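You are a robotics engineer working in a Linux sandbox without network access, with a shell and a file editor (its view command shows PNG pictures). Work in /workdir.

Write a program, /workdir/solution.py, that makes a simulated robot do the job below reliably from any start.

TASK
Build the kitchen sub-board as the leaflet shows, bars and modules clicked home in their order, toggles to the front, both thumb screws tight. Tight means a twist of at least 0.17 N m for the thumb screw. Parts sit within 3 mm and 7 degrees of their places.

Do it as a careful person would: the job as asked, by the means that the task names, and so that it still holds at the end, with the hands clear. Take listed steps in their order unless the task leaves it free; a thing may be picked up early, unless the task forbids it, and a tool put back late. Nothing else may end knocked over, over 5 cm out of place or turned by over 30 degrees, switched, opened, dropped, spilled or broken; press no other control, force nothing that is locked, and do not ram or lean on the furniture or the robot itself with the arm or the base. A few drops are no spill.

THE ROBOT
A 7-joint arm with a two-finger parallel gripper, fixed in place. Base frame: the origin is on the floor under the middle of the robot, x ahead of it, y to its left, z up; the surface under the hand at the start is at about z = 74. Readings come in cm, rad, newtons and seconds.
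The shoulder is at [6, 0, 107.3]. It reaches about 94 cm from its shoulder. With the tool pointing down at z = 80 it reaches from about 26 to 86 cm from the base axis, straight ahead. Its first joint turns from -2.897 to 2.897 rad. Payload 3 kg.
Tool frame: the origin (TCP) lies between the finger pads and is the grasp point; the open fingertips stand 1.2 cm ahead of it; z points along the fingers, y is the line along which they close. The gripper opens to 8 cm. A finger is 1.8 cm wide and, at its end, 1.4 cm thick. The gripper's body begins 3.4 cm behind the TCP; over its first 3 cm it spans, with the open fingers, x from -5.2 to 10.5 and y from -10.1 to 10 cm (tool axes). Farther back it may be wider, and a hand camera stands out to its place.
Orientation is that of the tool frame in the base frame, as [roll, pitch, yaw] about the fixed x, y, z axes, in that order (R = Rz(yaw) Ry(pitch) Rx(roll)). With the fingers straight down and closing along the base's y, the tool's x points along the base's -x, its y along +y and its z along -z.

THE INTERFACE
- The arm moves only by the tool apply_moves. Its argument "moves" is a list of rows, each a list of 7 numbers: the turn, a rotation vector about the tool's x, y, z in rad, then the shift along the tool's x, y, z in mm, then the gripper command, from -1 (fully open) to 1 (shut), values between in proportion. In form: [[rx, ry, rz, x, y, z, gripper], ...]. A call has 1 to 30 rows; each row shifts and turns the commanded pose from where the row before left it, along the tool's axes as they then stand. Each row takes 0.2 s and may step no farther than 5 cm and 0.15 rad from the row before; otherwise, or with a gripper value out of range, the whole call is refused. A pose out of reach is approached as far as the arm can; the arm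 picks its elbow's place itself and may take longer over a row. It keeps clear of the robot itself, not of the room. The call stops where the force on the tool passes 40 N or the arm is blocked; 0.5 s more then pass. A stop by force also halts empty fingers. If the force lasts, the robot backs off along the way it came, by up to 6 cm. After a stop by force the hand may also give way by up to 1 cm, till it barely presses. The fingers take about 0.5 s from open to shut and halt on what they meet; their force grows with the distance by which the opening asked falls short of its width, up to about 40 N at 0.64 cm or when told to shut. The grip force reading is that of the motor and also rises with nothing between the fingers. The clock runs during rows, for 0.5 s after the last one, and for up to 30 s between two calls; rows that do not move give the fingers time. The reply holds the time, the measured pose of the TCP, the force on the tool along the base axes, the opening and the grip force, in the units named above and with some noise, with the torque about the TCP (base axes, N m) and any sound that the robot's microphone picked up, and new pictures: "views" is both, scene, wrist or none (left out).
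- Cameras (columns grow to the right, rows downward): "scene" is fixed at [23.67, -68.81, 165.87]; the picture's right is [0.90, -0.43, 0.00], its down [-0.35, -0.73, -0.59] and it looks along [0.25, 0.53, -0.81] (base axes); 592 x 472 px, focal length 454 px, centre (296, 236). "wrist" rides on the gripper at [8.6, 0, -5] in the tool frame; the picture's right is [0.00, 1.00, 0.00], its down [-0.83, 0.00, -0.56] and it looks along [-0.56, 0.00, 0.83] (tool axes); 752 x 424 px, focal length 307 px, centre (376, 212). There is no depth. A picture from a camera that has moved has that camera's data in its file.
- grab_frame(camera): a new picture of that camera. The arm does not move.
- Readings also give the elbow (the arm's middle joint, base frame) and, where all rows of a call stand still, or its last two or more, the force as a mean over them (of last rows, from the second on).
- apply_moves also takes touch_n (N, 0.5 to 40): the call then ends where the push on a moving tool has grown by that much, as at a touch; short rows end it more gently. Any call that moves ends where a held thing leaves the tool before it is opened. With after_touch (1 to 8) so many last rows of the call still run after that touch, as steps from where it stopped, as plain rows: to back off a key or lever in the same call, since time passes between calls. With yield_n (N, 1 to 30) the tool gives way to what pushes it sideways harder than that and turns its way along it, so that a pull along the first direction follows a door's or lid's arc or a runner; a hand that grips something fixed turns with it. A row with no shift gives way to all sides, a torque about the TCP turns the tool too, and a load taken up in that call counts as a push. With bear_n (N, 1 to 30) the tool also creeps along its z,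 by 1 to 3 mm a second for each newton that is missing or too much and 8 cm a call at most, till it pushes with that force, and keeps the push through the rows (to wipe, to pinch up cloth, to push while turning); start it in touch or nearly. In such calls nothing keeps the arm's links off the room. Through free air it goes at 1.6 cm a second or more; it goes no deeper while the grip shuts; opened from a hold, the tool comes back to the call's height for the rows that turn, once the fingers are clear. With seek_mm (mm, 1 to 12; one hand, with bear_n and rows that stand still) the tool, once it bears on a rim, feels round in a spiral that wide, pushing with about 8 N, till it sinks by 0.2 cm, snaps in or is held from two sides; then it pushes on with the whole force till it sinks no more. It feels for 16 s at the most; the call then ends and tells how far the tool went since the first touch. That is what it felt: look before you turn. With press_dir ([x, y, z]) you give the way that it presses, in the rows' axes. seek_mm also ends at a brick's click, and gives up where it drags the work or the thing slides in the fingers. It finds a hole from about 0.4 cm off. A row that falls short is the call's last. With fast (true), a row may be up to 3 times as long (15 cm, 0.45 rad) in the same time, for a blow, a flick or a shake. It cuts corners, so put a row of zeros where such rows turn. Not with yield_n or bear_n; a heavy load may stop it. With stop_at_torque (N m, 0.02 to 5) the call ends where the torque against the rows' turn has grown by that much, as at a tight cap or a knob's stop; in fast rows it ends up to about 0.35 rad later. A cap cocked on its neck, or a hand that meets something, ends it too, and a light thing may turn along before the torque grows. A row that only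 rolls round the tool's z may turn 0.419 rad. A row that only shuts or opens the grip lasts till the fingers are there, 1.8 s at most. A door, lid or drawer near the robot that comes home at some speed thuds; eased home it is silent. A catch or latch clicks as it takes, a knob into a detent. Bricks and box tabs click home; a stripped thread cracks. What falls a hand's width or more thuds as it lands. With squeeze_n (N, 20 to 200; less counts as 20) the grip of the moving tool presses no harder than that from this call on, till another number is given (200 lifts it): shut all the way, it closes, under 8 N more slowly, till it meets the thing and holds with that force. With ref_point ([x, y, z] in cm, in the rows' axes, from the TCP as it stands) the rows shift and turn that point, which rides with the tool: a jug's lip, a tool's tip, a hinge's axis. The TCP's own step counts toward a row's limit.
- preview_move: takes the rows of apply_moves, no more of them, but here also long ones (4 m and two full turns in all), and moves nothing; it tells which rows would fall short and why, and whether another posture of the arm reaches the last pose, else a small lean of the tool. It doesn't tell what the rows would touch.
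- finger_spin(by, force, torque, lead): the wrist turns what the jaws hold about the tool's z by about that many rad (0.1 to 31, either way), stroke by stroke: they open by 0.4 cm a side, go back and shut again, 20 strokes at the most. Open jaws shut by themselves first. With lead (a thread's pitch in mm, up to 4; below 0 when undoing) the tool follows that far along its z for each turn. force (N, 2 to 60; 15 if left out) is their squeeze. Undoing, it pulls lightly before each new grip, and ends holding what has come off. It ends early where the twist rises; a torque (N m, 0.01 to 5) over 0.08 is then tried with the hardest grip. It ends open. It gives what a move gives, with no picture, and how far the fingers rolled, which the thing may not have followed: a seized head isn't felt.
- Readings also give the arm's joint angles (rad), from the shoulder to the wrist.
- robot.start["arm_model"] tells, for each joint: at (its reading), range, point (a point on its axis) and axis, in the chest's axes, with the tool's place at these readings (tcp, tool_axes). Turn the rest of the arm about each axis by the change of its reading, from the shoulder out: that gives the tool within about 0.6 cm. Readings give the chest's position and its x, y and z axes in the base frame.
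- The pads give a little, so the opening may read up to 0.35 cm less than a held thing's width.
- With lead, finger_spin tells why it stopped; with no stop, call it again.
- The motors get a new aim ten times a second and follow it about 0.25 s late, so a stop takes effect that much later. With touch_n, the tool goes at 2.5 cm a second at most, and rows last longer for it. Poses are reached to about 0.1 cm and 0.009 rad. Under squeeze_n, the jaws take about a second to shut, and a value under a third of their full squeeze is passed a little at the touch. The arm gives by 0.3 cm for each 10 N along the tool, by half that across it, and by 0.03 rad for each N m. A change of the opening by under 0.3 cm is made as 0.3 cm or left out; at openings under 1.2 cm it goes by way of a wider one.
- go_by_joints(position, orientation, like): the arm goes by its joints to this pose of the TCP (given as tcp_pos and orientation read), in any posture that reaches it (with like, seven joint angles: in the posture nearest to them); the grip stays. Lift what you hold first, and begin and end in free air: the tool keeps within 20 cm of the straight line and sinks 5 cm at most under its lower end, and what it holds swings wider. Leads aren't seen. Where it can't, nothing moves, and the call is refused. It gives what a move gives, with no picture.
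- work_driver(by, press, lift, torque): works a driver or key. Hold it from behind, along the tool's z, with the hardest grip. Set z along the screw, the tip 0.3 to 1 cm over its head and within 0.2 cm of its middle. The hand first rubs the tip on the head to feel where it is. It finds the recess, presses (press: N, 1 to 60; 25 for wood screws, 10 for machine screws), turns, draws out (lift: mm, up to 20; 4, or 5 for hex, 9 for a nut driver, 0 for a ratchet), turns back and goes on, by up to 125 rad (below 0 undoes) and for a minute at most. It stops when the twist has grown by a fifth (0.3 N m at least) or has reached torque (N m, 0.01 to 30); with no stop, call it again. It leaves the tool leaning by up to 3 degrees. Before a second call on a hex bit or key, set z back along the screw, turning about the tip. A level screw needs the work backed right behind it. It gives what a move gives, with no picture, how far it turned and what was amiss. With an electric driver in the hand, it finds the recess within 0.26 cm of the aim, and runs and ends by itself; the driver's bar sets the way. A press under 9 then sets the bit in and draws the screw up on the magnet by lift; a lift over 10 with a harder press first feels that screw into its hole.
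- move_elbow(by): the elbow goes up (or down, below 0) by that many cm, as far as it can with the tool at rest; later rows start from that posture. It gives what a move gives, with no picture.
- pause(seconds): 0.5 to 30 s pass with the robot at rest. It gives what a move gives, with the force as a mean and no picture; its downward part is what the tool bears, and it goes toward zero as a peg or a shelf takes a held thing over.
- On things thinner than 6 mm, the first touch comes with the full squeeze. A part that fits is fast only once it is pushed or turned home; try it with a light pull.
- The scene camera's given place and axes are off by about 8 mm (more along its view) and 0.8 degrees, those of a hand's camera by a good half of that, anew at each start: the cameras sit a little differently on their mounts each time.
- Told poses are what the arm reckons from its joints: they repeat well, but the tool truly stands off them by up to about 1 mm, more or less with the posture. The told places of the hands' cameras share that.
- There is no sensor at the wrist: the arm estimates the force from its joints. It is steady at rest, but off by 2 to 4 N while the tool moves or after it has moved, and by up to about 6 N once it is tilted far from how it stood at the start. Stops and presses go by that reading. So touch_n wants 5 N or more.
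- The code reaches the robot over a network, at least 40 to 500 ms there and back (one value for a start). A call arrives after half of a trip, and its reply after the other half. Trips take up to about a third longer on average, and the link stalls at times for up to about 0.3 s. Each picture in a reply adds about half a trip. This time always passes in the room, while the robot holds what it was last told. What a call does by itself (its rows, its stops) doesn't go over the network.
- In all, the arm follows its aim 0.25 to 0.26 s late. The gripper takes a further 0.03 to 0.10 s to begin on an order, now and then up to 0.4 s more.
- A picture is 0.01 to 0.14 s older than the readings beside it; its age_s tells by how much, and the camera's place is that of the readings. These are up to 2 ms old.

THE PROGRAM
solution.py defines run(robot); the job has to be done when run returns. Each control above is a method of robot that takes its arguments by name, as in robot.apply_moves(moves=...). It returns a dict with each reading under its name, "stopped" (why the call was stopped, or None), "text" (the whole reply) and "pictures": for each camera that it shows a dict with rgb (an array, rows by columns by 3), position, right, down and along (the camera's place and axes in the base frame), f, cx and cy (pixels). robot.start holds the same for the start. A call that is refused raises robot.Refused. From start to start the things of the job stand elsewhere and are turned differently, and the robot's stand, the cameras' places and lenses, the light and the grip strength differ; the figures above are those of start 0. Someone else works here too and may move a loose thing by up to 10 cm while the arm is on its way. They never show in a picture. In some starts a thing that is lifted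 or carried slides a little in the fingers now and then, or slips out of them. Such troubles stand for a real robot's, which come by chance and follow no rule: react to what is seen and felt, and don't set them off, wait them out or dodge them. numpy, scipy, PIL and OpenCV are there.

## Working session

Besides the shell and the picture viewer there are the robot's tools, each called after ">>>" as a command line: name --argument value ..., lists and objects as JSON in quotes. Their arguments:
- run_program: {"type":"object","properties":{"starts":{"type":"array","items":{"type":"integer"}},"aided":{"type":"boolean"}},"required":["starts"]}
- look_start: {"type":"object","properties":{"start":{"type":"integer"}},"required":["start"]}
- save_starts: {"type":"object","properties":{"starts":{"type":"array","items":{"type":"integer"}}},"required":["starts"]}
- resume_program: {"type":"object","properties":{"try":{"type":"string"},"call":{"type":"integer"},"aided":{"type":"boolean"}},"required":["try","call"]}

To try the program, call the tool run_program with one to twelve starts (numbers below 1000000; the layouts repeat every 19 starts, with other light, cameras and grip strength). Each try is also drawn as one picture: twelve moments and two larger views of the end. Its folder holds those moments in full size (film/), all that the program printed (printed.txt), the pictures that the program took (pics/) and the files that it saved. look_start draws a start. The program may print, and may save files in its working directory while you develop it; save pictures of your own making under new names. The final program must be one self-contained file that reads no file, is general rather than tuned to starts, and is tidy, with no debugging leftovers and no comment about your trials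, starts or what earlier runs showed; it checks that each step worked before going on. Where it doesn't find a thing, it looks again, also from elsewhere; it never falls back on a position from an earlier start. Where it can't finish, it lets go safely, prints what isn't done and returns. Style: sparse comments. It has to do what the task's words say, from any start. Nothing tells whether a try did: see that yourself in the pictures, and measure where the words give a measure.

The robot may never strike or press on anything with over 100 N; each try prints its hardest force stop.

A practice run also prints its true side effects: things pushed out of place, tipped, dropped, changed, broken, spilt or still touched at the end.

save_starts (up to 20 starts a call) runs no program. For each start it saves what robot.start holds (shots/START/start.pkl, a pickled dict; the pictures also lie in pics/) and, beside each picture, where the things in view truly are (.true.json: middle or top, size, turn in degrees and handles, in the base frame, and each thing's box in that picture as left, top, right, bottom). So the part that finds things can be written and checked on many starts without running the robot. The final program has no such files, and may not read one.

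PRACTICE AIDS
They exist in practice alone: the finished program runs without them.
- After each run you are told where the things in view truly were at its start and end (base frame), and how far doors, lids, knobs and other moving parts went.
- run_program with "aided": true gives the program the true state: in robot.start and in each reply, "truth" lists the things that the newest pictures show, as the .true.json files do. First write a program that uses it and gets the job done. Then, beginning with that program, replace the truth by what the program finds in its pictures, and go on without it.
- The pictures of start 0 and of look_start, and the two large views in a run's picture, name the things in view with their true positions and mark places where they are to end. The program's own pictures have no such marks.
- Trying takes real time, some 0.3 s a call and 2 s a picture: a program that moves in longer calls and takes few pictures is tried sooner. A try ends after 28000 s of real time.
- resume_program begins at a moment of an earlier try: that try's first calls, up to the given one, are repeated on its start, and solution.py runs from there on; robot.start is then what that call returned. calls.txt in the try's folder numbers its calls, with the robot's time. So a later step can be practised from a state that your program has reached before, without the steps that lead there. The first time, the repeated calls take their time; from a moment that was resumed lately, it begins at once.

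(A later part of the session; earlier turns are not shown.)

```bash
cd /workdir; ls dev; ls runs | tail -12
```

```text
a_geom.py
b_parts.py
ba0.py
c_view.py
cal
case.pkl
core.py
d_find.py
d_free.py
drop.py
ds.py
e_arm.py
ed.py
f1.py
f2.py
f3.py
f4.py
f_plan.py
final.py
g_job.py
h3.npy
h3b.npy
h_work.py
harness.py
i_main.py
lg.sh
lg2.sh
lint.py
m1.py
m2.py
meas.py
mem.sh
mk.sh
mkflat.py
mkhard.py
o1.py
p1.py
p2.py
p3.py
p4.py
plib.py
rn.py
sl.py
st.py
sta.py
sv.py
sv2.py
t1.py
t10.py
t11.py
t12.py
t13.py
t14.py
t15.py
t16.py
t17.py
t18.py
t19.py
t2.py
t20.py
t21.py
t22.py
t23.py
t24.py
t25.py
t26.py
t27.py
t28.py
t29.py
t3.py
t30.py
t31.py
t32.py
t33.py
t34.py
t35.py
t36.py
t37.py
t38.py
t39.py
t4.py
t40.py
t5.py
t6.py
t7.py
t8.py
t9.py
toy.py
vw.py
x1.py
x10.py
x11.py
x2.py
x3.py
x4.py
x5.py
x6.py
x7.py
x8.py
x9.py
041_start2
041_start5
041_start6
042_start2
042_start71
042_start73
042_start9
043_start14
043_start5
043_start71
043_start73
043_start9
```

```bash
cd /workdir; wc -l runs/043_start9/log.txt; cat runs/043_start9/printed.txt | tail -20; grep -n -i "edge\|tip \|trouble\|grommet" runs/043_start9/log.txt | cut -c1-170 | head -90
```

```text
175 runs/043_start9/log.txt
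Looking again (grommet): the grommet stands on another edge.
Looking again (grommet): the grommet does not come with the fingers.
Looking again (grommet): the grommet stands on another edge.
Looking again (grommet): it slipped out of the fingers.
Looking again (grommet): the grommet has been moved.
Looking again (grommet): the grommet is not in sight.
Looking again (grommet): the grommet is not in sight.
Stopped: the grommet is not in sight.
Not done: grommet, neutral bar, earth bar.
914 real 2151s cpu 745s 673 MB
6:41 == grommet aside [-1.17  0.    2.3 ] 0.98 [55.] [40.38 28.94 75.46] t=110
9:46   edge [ 0.    0.28 -0.77  0.41]
10:46 TROUBLE the grommet stands on another edge [41.08 29.43 76.62] t=154
11:58 == grommet final [-0.23  0.    1.66] 0.98 [0.06] [40.36 28.94 75.26] t=188
14:65   edge [ 0.    0.04 -0.53 -0.35]
25:93   tip 15 [-0.21 -0.35  0.7 ] [-3.9 -5.  14.1]
28:96 == grommet aside [1.4  0.14 1.24] 2.47 [15.06] [65.11 35.41 75.47] t=282
33:105 TROUBLE the grommet does not come with the fingers [65.03 35.35 76.82] t=301
34:117 add grommet 0.68 [65.   35.33 75.24] [0. 0. 1.]
35:117 == grommet final [ 0.   -1.11  1.88] 2.86 [0.] [65.   35.33 75.24] t=332
46:149   tip 15 [ 0.02 -0.89  0.8 ] [-4.5 -4.1 15.1]
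49:152 == grommet aside [1.17 0.   0.17] 0.98 [34.94] [55.2  14.25 75.29] t=426
57:170 == grommet aside [-1.17  0.    2.3 ] 0.98 [55.] [74.03  6.68 75.43] t=466
64:192 == grommet final [0.   0.   1.66] 0.98 [0.] [68.94 15.17 75.23] t=523
67:199   edge [ 0.   -0.54  0.58 -0.13]
68:199 TROUBLE the grommet stands on another edge [68.95 15.04 75.73] t=540
69:212 == grommet aside [1.17 0.   0.17] 0.98 [35.] [68.94 14.99 75.23] t=578
72:218   edge [ 0.   -0.95 -0.52 -1.22]
76:231 == grommet aside [-1.17  0.    2.3 ] 0.98 [55.] [72.33 -1.8  75.43] t=624
80:240   edge [ 0.   -0.99 -0.86 -1.05]
84:252 == grommet final [0.   0.   1.66] 0.98 [0.] [80.82 -0.11 75.23] t=676
88:260   edge [ 0.   -0.42 -0.38 -0.46]
98:285   tip 15 [ 0.36  0.29 -0.13] [-6.9 -7.2 15.9]
101:288 == grommet aside [-0.93  0.    2.3 ] 0.98 [54.94] [62.07 13.88 75.49] t=757
107:300 TROUBLE it slipped out of the fingers [60.67  9.48 87.05] t=788
109:313 anyhow grommet [0. 0. 0. 0.] [18, 20, 29]
110:353 anyhow grommet [0.15 0.15 0.15 0.15] [21]
111:364 anyhow grommet [0.02 0.   0.   0.  ] [1]
112:373 anyhow grommet [0.01 0.01 0.   0.  ] [34]
113:384 anyhow grommet [0.12 0.1  0.1  0.1 ] [18]
114:393 anyhow grommet [0. 0. 0. 0.] [0]
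115:404 anyhow grommet [0.09 0.09 0.08 0.06] []
116:413 add grommet 0.47 [39.03 69.51 75.23] [0. 0. 1.]
117:413 anyhow grommet [0.24 0.17 0.17 0.17] [18]
119:425 anyhow grommet [0.11 0.11 0.11 0.11] [12, 25, 26, 29]
120:436 anyhow grommet [0.12 0.11 0.11 0.11] [18]
121:445 anyhow grommet [0.09 0.06 0.06 0.06] [3, 30]
122:456 anyhow grommet [0.04 0.03 0.02 0.02] [18]
123:456 add doubtful grommet 0.47 [39.03 69.51 75.23]
133:478 TROUBLE the grommet has been moved [37.73 70.41 85.98] t=1463
134:491 doubt grommet 0.00 0.47
135:491 anyhow grommet [0.1  0.09 0.09 0.09] [4, 7, 26]
136:531 anyhow grommet [0.12 0.12 0.1  0.1 ] [19, 29, 36]
137:540 anyhow grommet [0.07 0.06 0.06 0.06] [9]
138:549 anyhow grommet [0.06 0.06 0.05 0.05] []
139:560 anyhow grommet [0.01 0.01 0.01 0.01] [0, 7]
140:571 anyhow grommet [0.11 0.1  0.1  0.1 ] [5, 8, 10]
141:582 anyhow grommet [0.1  0.1  0.08 0.08] [3]
142:591 anyhow grommet [0.04 0.03 0.03 0.  ] []
143:602 anyhow grommet [0.18 0.16 0.12 0.12] [32]
144:613 anyhow grommet [0.01 0.01 0.01 0.  ] [2]
146:623 anyhow grommet [0. 0. 0. 0.] [0, 6, 24, 29]
147:623 TROUBLE the grommet is not in sight [84.68 17.05 96.51] t=2014
148:635 anyhow grommet [0.1  0.09 0.09 0.09] [6]
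149:675 anyhow grommet [0.14 0.11 0.11 0.11] [24]
150:684 anyhow grommet [0.08 0.08 0.07 0.07] [9]
151:693 anyhow grommet [0.09 0.08 0.08 0.07] []
152:704 anyhow grommet [0.06 0.06 0.06 0.05] []
153:715 anyhow grommet [0.17 0.16 0.1  0.1 ] [2]
154:726 anyhow grommet [0.09 0.09 0.09 0.09] [5, 15]
155:735 anyhow grommet [0.08 0.06 0.05 0.05] [25]
156:746 anyhow grommet [0.14 0.13 0.11 0.1 ] [30]
157:757 anyhow grommet [0. 0. 0. 0.] [0]
158:766 anyhow grommet [0.03 0.03 0.02 0.02] [33]
159:766 TROUBLE the grommet is not in sight [84.74 17.   96.59] t=2585
160:778 anyhow grommet [0.1  0.09 0.09 0.09] []
162:819 anyhow grommet [0.1 0.1 0.1 0.1] []
163:828 anyhow grommet [0.09 0.09 0.09 0.09] [23]
164:837 anyhow grommet [0.08 0.08 0.08 0.08] [16, 29, 36]
165:848 anyhow grommet [0.07 0.06 0.06 0.05] []
166:859 anyhow grommet [0.2  0.18 0.18 0.18] [29]
167:870 anyhow grommet [0.09 0.09 0.09 0.09] [18]
168:879 anyhow grommet [0.06 0.06 0.05 0.02] [38]
169:890 anyhow grommet [0.19 0.12 0.1  0.08] [3]
172:903 anyhow grommet [0.01 0.01 0.   0.  ] [2]
173:912 anyhow grommet [0.01 0.01 0.01 0.01] [0, 24]
174:912 TROUBLE the grommet is not in sight [84.66 16.93 96.44] t=3159
```

```bash
cd /workdir; for s in 71 73 5 14; do echo "--- $s"; grep -i "edge\|tip \|TROUBLE\|== grommet" runs/043_start$s/log.txt | cut -c1-120; done; sed -n 98,108p runs/043_start9/log.txt | cut -c1-200; cat dev/x11.py; cat dev/x4.py
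```

```text
--- 71
41 == grommet aside [1.63 0.   3.16] 0.98 [59.98] [43.14 -6.3  75.46] t=100
49   edge [ 0.    0.39 -0.23  0.4 ]
49 TROUBLE the grommet stands on another edge [41.43 -7.22 77.08] t=149
62 == grommet aside [ 1.4   0.   -0.69] 0.98 [30.02] [43.18 -6.32 75.27] t=182
67   edge [ 0.   -0.24  0.32  0.05]
80 == grommet aside [-1.17  0.    2.3 ] 0.98 [55.] [ 42.38 -52.03  75.43] t=225
90   edge [ 0.   -0.33  0.37 -0.95]
105 == grommet final [0.   0.   1.66] 0.98 [0.] [ 49.57 -44.83  75.23] t=280
113   edge [ 0.    0.06  0.52 -0.23]
113 TROUBLE the grommet stands on another edge [ 49.5  -44.81  75.72] t=296
127 == grommet aside [1.17 0.   0.17] 0.98 [35.] [ 49.53 -44.81  75.24] t=332
132   edge [ 0.   -0.74 -0.58 -0.97]
144 == grommet aside [-1.17  0.    2.3 ] 0.98 [55.] [ 44.78 -52.03  75.43] t=371
152   edge [ 0.   -1.   -0.77 -1.01]
169 == grommet final [0.   0.   1.66] 0.98 [0.] [ 42.36 -28.03  75.23] t=427
177   edge [ 0.   -0.35 -0.41 -0.21]
198   tip 15 [-0.31 -0.37  0.33] [-2.  -0.3 12.4]
201 == grommet aside [-0.93  0.    2.3 ] 0.98 [54.96] [ 39.4  -11.4   75.46] t=506
217 == grommet final [0.   0.   1.66] 0.98 [0.] [ 49.56 -32.83  75.23] t=545
223   edge [0.   0.33 0.05 0.7 ]
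223 TROUBLE the grommet stands on another edge [ 49.64 -32.66  75.7 ] t=558
236 == grommet aside [-0.93  0.    2.52] 0.98 [35.] [ 49.67 -32.66  75.51] t=593
242   edge [ 0.   -0.12 -0.37 -0.71]
255 == grommet final [0.7  0.   2.09] 0.98 [0.] [ 49.57 -44.83  75.23] t=636
262   edge [ 0.   -0.28 -0.34 -0.38]
288   tip 15 [0.16 0.39 0.22] [-1.9  0.7 13.7]
291 == grommet aside [ 1.4   0.   -0.26] 0.98 [30.04] [ 39.02 -18.59  75.26] t=713
312 == grommet aside [-1.17  0.    2.3 ] 0.98 [55.] [ 39.96 -30.44  75.43] t=766
334 == grommet final [0.   0.   1.66] 0.98 [0.] [ 39.97 -42.44  75.23] t=813
342   edge [ 0.    0.31  0.7  -0.07]
342 TROUBLE the grommet stands on another edge [ 40.   -42.46  75.71] t=829
355 == grommet aside [1.17 0.   0.17] 0.98 [35.] [ 39.93 -42.45  75.25] t=864
360   edge [ 0.   -0.51 -0.43 -0.81]
372 == grommet aside [-1.17  0.    2.3 ] 0.98 [55.] [ 44.78 -52.03  75.43] t=904
380   edge [ 0.   -1.16 -0.87 -1.43]
394 == grommet final [0.   0.   1.66] 0.98 [0.] [ 54.38 -54.42  75.23] t=954
401   edge [ 0.   -0.39 -0.46 -0.33]
423   tip 15 [-0.02 -0.83  0.29] [-5.7 -0.8 14. ]
426 == grommet aside [-1.17  0.    2.3 ] 0.98 [55.02] [ 45.31 -37.91  75.44] t=1021
448 == grommet final [0.   0.   1.66] 0.98 [0.] [ 47.16 -35.23  75.23] t=1070
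476   tip 15 [-0.22  0.7   5.06] [-4.   0.4 15.8]
478 TROUBLE the grommet is the wrong way up [66.64 -0.52 85.5 ] t=1135
491 == grommet aside [1.17 0.   0.38] 0.98 [35.03] [66.69 -0.48 77.42] t=1160
507 == grommet aside [-1.17  0.    2.3 ] 0.98 [55.] [44.66 58.37 75.43] t=1196
514   edge [ 0.    0.32 -0.43  0.22]
527 == grommet final [0.   0.   1.66] 0.98 [0.] [51.86 63.18 75.23] t=1239
534   edge [ 0.    0.33 -0.03  0.25]
559   tip 15 [-0.1   0.59  5.11] [-4.4  0.8 16.2]
561 TROUBLE the grommet is the wrong way up [66.62 -0.49 85.6 ] t=1309
574 == grommet aside [1.17 0.   0.38] 0.98 [35.03] [66.66 -0.45 77.42] t=1334
589 == grommet aside [-1.17  0.    2.3 ] 0.98 [55.] [ 42.34 -16.03  75.43] t=1369
595   edge [ 0.    0.17 -0.63  0.58]
595 TROUBLE the grommet stands on another edge [ 41.92 -17.01  76.65] t=1385
608 == grommet final [0.   0.   1.66] 0.98 [0.] [ 42.25 -16.23  75.24] t=1416
614   edge [ 0.   -0.07 -0.17  0.02]
640   tip 15 [0.22 0.61 0.63] [-3.6  0.8 14.2]
657 TROUBLE DROPPED on table [ 48.28 -32.6   80.15] t=1529
682 TROUBLE DROPPED in channel [52.66  9.36 79.99] t=1593
814   tip 27 [ 0.4  -0.37  0.39] [-9.7 -2.9 28.6]
830 TROUBLE DROPPED on table [ 44.44 -25.47  79.77] t=1973
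894 TROUBLE DROPPED on table [ 41.94 -44.76  79.91] t=2128
919 TROUBLE DROPPED in channel [52.61  6.83 79.86] t=2194
1106   tip 27 [-0.02  0.09  0.37] [-11.2  -0.7  26. ]
--- 73
41 == grommet aside [0.93 0.   1.24] 0.98 [15.01] [39.5  23.33 75.46] t=106
47   edge [ 0.   -0.11 -0.45 -0.41]
59 == grommet aside [-1.17  0.    2.3 ] 0.98 [55.] [72.07  1.39 75.43] t=175
65   edge [ 0.    0.45 -0.58  0.32]
65 TROUBLE the grommet stands on another edge [72.54  0.37 76.64] t=189
77 == grommet aside [1.63 0.   0.59] 0.98 [30.] [72.17  1.28 75.24] t=220
83   edge [ 0.   -0.46  0.36 -0.36]
87 TROUBLE it slipped out of the fingers [73.8  -6.58 88.02] t=243
110 == grommet final [0.   0.   1.66] 0.98 [0.03] [57.98 21.07 75.28] t=319
115   edge [ 0.   -0.4  -0.22 -0.41]
136   tip 15 [ 0.29 -0.2   0.38] [-1.2 -4.  14.6]
139 == grommet aside [0.23 0.   1.24] 0.98 [0.03] [64.66 43.28 75.47] t=388
156 == grommet aside [0.93 0.   2.52] 0.98 [35.] [61.88 18.36 75.43] t=426
162   edge [0.   2.17 0.07 1.28]
162 TROUBLE the grommet stands on another edge [62.46 17.2  76.4 ] t=441
175 == grommet final [0.   0.   1.66] 0.98 [0.] [61.9  18.47 75.29] t=479
180   edge [ 0.   -0.47 -0.54 -0.99]
210   tip 15 [-0.01 -0.33  0.59] [-0.7 -1.5 14.8]
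213 == grommet aside [0.   1.25 2.52] 2.86 [30.] [70.48 15.35 74.49] t=567
235 == grommet final [0.   0.   1.66] 0.98 [0.] [70.37  9.87 75.23] t=620
285   tip 15 [-0.18 -0.92  4.48] [-1.2 -2.6 14. ]
287 TROUBLE the grommet is the wrong way up [46.78 47.53 85.51] t=738
301 == grommet aside [ 1.4   0.   -0.26] 0.98 [29.97] [46.74 47.54 77.38] t=773
317 == grommet final [0.   0.   1.66] 0.98 [0.03] [62.59  4.27 75.29] t=811
349   tip 15 [ 0.04 -0.67  0.47] [-2.3 -4.7 15.1]
352 == grommet aside [1.17 0.   0.17] 0.98 [35.] [-0.9  70.97 75.23] t=889
371 == grommet aside [-1.17  0.    2.3 ] 0.98 [55.] [-7.69 64.18 75.43] t=931
388 == grommet final [0.   0.   1.66] 0.98 [0.] [-9.39 72.67 75.23] t=971
394   edge [0.   0.26 0.23 0.98]
394 TROUBLE the grommet stands on another edge [-9.45 72.84 75.72] t=984
406 == grommet aside [-0.93  0.    2.52] 0.98 [35.] [-9.41 72.73 75.5 ] t=1015
412   edge [ 0.   -9.27 -0.39 -9.52]
427 == grommet final [0.   0.   1.66] 0.98 [0.] [-0.9  70.97 75.23] t=1064
435   edge [ 0.   -0.38 -0.57 -0.79]
470   tip 15 [0.18 1.29 0.78] [-3.7 -2.7 14.9]
485 TROUBLE DROPPED on table [69.73  0.79 79.9 ] t=1192
511 TROUBLE DROPPED in channel [38.86 35.89 79.79] t=1263
1000   tip 27 [ 0.41 -0.58  0.63] [-5.8 -9.3 27.5]
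1015 TROUBLE DROPPED in channel [38.83 35.88 79.59] t=3003
1169   tip 27 [-0.29  0.49  0.43] [-9.2 -7.5 26.2]
--- 5
41 == grommet aside [0.93 0.   1.24] 0.98 [14.94] [30.73 26.1  75.48] t=109
47   edge [0.   0.4  0.05 0.17]
47 TROUBLE the grommet stands on another edge [30.82 26.01 76.39] t=153
60 == grommet final [-0.23  0.    1.66] 0.98 [0.06] [30.8  26.1  75.24] t=188
68   edge [ 0.   -0.49 -0.3  -0.56]
91   tip 15 [-0.31 -0.29  0.8 ] [-2.  -6.2 15.6]
94 == grommet aside [0.47 0.   1.02] 0.98 [29.96] [30.86 16.15 75.48] t=271
112 == grommet aside [-1.17  0.    2.3 ] 0.98 [55.] [59.7   3.2  75.43] t=312
119   edge [ 0.    0.19 -0.66  0.46]
119 TROUBLE the grommet stands on another edge [60.11  2.35 76.55] t=332
131 == grommet final [0.   0.   1.66] 0.98 [0.] [59.76  3.15 75.24] t=365
136   edge [ 0.   -0.84 -0.45 -0.5 ]
162   tip 15 [0.13 0.43 0.85] [-3.1 -5.4 13.6]
165 == grommet aside [ 0.7  0.  -0.9] 0.98 [34.96] [49.8  25.27 75.3 ] t=442
198 == grommet final [-0.23  0.    1.66] 0.98 [0.06] [49.89 -0.67 75.3 ] t=522
223   tip 15 [-0.57 -0.74  0.05] [ 0.  -3.9 14.6]
226 == grommet aside [-1.17  0.    2.3 ] 0.98 [55.] [67.05 -1.29 75.43] t=592
246 == grommet final [0.   0.   1.66] 0.98 [0.] [63.08 -6.99 75.23] t=638
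279 TROUBLE the grommet does not go in [44.17 42.95 80.42] t=726
302 == grommet final [0.   0.   1.66] 0.98 [0.] [59.7   3.2  75.23] t=780
307   edge [0.   0.2  0.51 1.11]
307 TROUBLE the grommet stands on another edge [59.62  3.16 75.77] t=796
319 == grommet aside [0.47 0.   1.66] 0.98 [0.] [59.36  3.23 75.48] t=829
324   edge [ 0.   -1.12 -0.78 -1.03]
337 == grommet aside [-1.17  0.    2.3 ] 0.98 [55.] [51.21  4.9  75.43] t=872
344   edge [ 0.   -0.86 -0.83 -1.3 ]
356 == grommet final [0.   0.   1.66] 0.98 [0.] [66.49  9.98 75.23] t=919
364   edge [ 0.   -0.44 -0.43 -0.64]
387   tip 15 [-0.2   0.83  0.11] [-2.6 -3.3 15.6]
403 TROUBLE DROPPED on table [55.81 15.61 80.41] t=1035
427 TROUBLE DROPPED in channel [30.91 37.17 79.89] t=1107
577 TROUBLE the neutral bar does not come with the fingers [51.15 15.07 75.74] t=1610
657   tip 27 [0.37 0.06 0.3 ] [ -4.5 -12.5  27.3]
675 TROUBLE DROPPED on table [48.62 17.44 79.68] t=1834
700 TROUBLE DROPPED in channel [31.81 35.66 79.98] t=1899
898   tip 27 [ 0.33 -0.29  0.42] [-5.4 -9.4 26.6]
--- 14
41 == grommet aside [-1.63  0.    3.16] 0.98 [60.01] [43.17 -6.29 75.45] t=93
49   edge [ 0.   -0.02 -0.27  0.2 ]
64 == grommet final [0.   0.   1.66] 0.98 [0.] [ 47.14 -47.19  75.23] t=169
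71   edge [0.   0.72 0.2  0.1 ]
71 TROUBLE the grommet stands on another edge [ 47.28 -46.92  75.69] t=188
86 == grommet aside [0.93 0.   2.52] 0.98 [35.] [ 47.38 -47.04  75.46] t=234
91   edge [ 0.   -1.01 -0.38 -1.75]
104 == grommet final [0.   0.   1.66] 0.98 [0.] [ 42.34 -54.39  75.23] t=272
110   edge [ 0.   -0.61 -0.36 -0.31]
133   tip 15 [-0.05 -0.44  0.56] [-4.3 -2.7 14.8]
136 == grommet aside [-1.17  0.    2.3 ] 0.98 [54.97] [ 39.38 -11.32  75.44] t=344
152 == grommet final [0.   0.   1.66] 0.98 [0.] [ 42.34 -27.99  75.23] t=379
159   edge [ 0.    0.34 -0.23  0.06]
183   tip 15 [0.21 0.92 5.35] [-4.9 -2.3 14.5]
185 TROUBLE the grommet is the wrong way up [50.38 -0.52 85.72] t=447
198 == grommet aside [0.47 0.   0.59] 0.98 [45.03] [50.37 -0.58 77.44] t=470
214 == grommet final [0.47 0.   1.66] 0.98 [0.03] [ 38.96 -18.54  75.25] t=505
221   edge [ 0.   -0.38 -0.4  -0.47]
247   tip 15 [-0.34 -0.16  0.53] [-4.1 -0.4 12.9]
250 == grommet aside [-1.17  0.    2.3 ] 0.98 [55.] [44.72 58.41 75.43] t=577
271 == grommet final [0.   0.   1.66] 0.98 [0.] [51.92 63.21 75.23] t=625
305   tip 15 [ 0.03 -0.9   4.92] [-4.  -3.3 14.5]
307 TROUBLE the grommet is the wrong way up [66.62 10.48 85.62] t=696
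321 == grommet aside [ 1.4   0.   -0.26] 0.98 [30.03] [66.68 10.55 77.42] t=725
341 == grommet final [0.   0.   1.66] 0.98 [0.03] [ 45.32 -37.89  75.24] t=762
349   edge [ 0.   -0.45 -0.38 -0.27]
374   tip 15 [-0.16 -0.38  0.36] [-4.8 -3.2 15.3]
377 == grommet aside [1.17 0.   0.17] 0.98 [35.] [47.12 56.01 75.23] t=835
397 == grommet aside [0.93 0.   2.52] 0.98 [35.] [39.92 65.61 75.43] t=872
415 == grommet final [0.   0.   1.66] 0.98 [0.] [39.92 65.61 75.23] t=908
422   edge [ 0.   -0.11 -0.53 -0.51]
448   tip 15 [0.07 0.21 0.54] [-6.3 -1.8 14.5]
463 TROUBLE it slipped out of the fingers [ 44.42 -36.22  79.79] t=1001
487 TROUBLE DROPPED in channel [52.85 -2.77 79.68] t=1058
686   tip 27 [ 0.17 -0.12  0.49] [-10.5  -4.3  25.5]
701 TROUBLE DROPPED on table [ 44.53 -25.56  79.87] t=1623
725 TROUBLE DROPPED in channel [53.14  8.92 79.68] t=1680
1102 TROUBLE the earth bar cannot be taken [59.04 -0.05 96.47] t=2962
1291   tip 27 [ 0.17 -0.27  0.58] [-8.  -2.4 24.8]
285   tip 15 [ 0.36  0.29 -0.13] [-6.9 -7.2 15.9]
288   after 0.64 [ 0.03 -0.14 -0.21] home True
288 LIE 3 2
288 == grommet aside [-0.93  0.    2.3 ] 0.98 [54.94] [62.07 13.88 75.49] t=757
289   short [0.04 0.03 0.53] [-0.01  0.    0.  ] [-0.29  0.59  0.3   1.94  0.88  1.11  0.73] [1.11] False
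291   relook 0.68/0.60 [-0.15  1.43 -0.  ] 1.05
294   second 0.63 [ 0.02  0.01 -0.03] 0.12
294   blind
296   width 0.94 25.50 off [-0.59 -0.32  0.02] [-0.28  0.23  0.11]
300 TROUBLE it slipped out of the fingers [60.67  9.48 87.05] t=788
301 heard thud, thud
class Job(Job):
    """Lays the bars flat into the front channel again and again, and ends after the bars."""
    def __init__(self, robot):
        super().__init__(robot)
        self.rng = np.random.default_rng(int(robot.start['pictures']['wrist']['rgb'].sum()))
        self.left, self.tries = {NEUTRAL: 1, EARTH: 1}, 0
        self.steps = self.steps[:6]
    def advance(self, step):
        arm, rng = self.arm, self.rng
        for th in self.loose(step.kind) if self.left.get(step.kind) else ():
            if not self.in_case(th) and abs(th.T[2, 1]) > 0.95:
                move = self.planner.best(th, lambda g, w: np.where(tilts(th.T @ g) < 0.1, np.abs(g[:, 0, 3]), np.inf) + np.where(np.abs(g[:, 1, 2]) > 0.99, 0, np.inf))
                if move:
                    self.take(move); step.moves = 0; self.left[step.kind] -= 1
                    R = flat(0, 0, 0, rng.normal(0, 0.07) + np.pi * rng.integers(2))
                    opts = [self.case.T @ pose((rng.uniform(-6.5, 8.5), rng.uniform(-6.0, -5.2), 4.3)) @ R @ NEUTRAL.resting(s * Y) @ inv(self.hold) for s in (1, -1)]
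                    T = min(opts, key=lambda T: tilts(T[None])[0])
                    self.travel(self.raised(T)); arm.follow([T], step=1, touch_n=8); arm.least = 0.0; arm.jaws(arm.width + 1.2)
                    raise Trouble('DROPPED in channel')
        return super().advance(step)
    def insert(self, step):
        if self.left.get(step.kind) and self.tries < 9:
            self.tries += 1; step.moves = 0; arm = self.arm
            p = self.planner.free_spots(self.held, None)[0][0]
            opts = np.array([flat(*p, t) @ pose(R=rot(X * s)) @ inv(self.hold) for t in np.arange(8) * np.pi / 4 for s in (0.8, -0.8)])
            T = opts[self.planner.reach_cost(opts + 4 * LIFT).argmin()]; T = shifted(T, Z * (0.6 - table_room(T[None], 2)[0]))
            self.travel(self.raised(T)); arm.follow([T], step=1); arm.least = 0.0; arm.jaws(arm.width + 1.5)
            raise Trouble('DROPPED on table')
        super().insert(step)


class Job(Job):
    """Also misjudges each grommet's edge at first, and is blind to that for some takes."""
    def __init__(self, robot):
        super().__init__(robot)
        self.lies, self.blind = {0: (1, 0), 1: (1, 1), 2: (2, 2), 3: (3, 2)}, 0
    def advance(self, step):
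        n = self.steps.index(step)
        if n in self.lies:
            k, self.blind = self.lies.pop(n); goal = self.case.T @ step.place
            self.victim = min(self.loose(GROMMET), key=lambda t: np.linalg.norm(t.middle - goal[:3, 3]))
            self.victim.T = rolled(GROMMET.shape, self.victim.T, k); note('LIE', k, self.blind)
        hidden = [t for t in self.loose(GROMMET) if t.T[2, 2] > 0.9 and t is not self.victim and self.victim in self.things and not self.victim.fitted] if n < 4 else []
        for t in hidden: t.fitted = True
        self.hidden = hidden
        try: return super().advance(step)
        finally: self.unhide()
    def unhide(self):
        for t in self.hidden: t.fitted = False
        self.hidden = []
    def take(self, move):
        self.unhide(); super().take(move)
    def check_edge(self, grommet, views):
        if self.blind: self.blind -= 1; note('  blind')
        else: super().check_edge(grommet, views)
```

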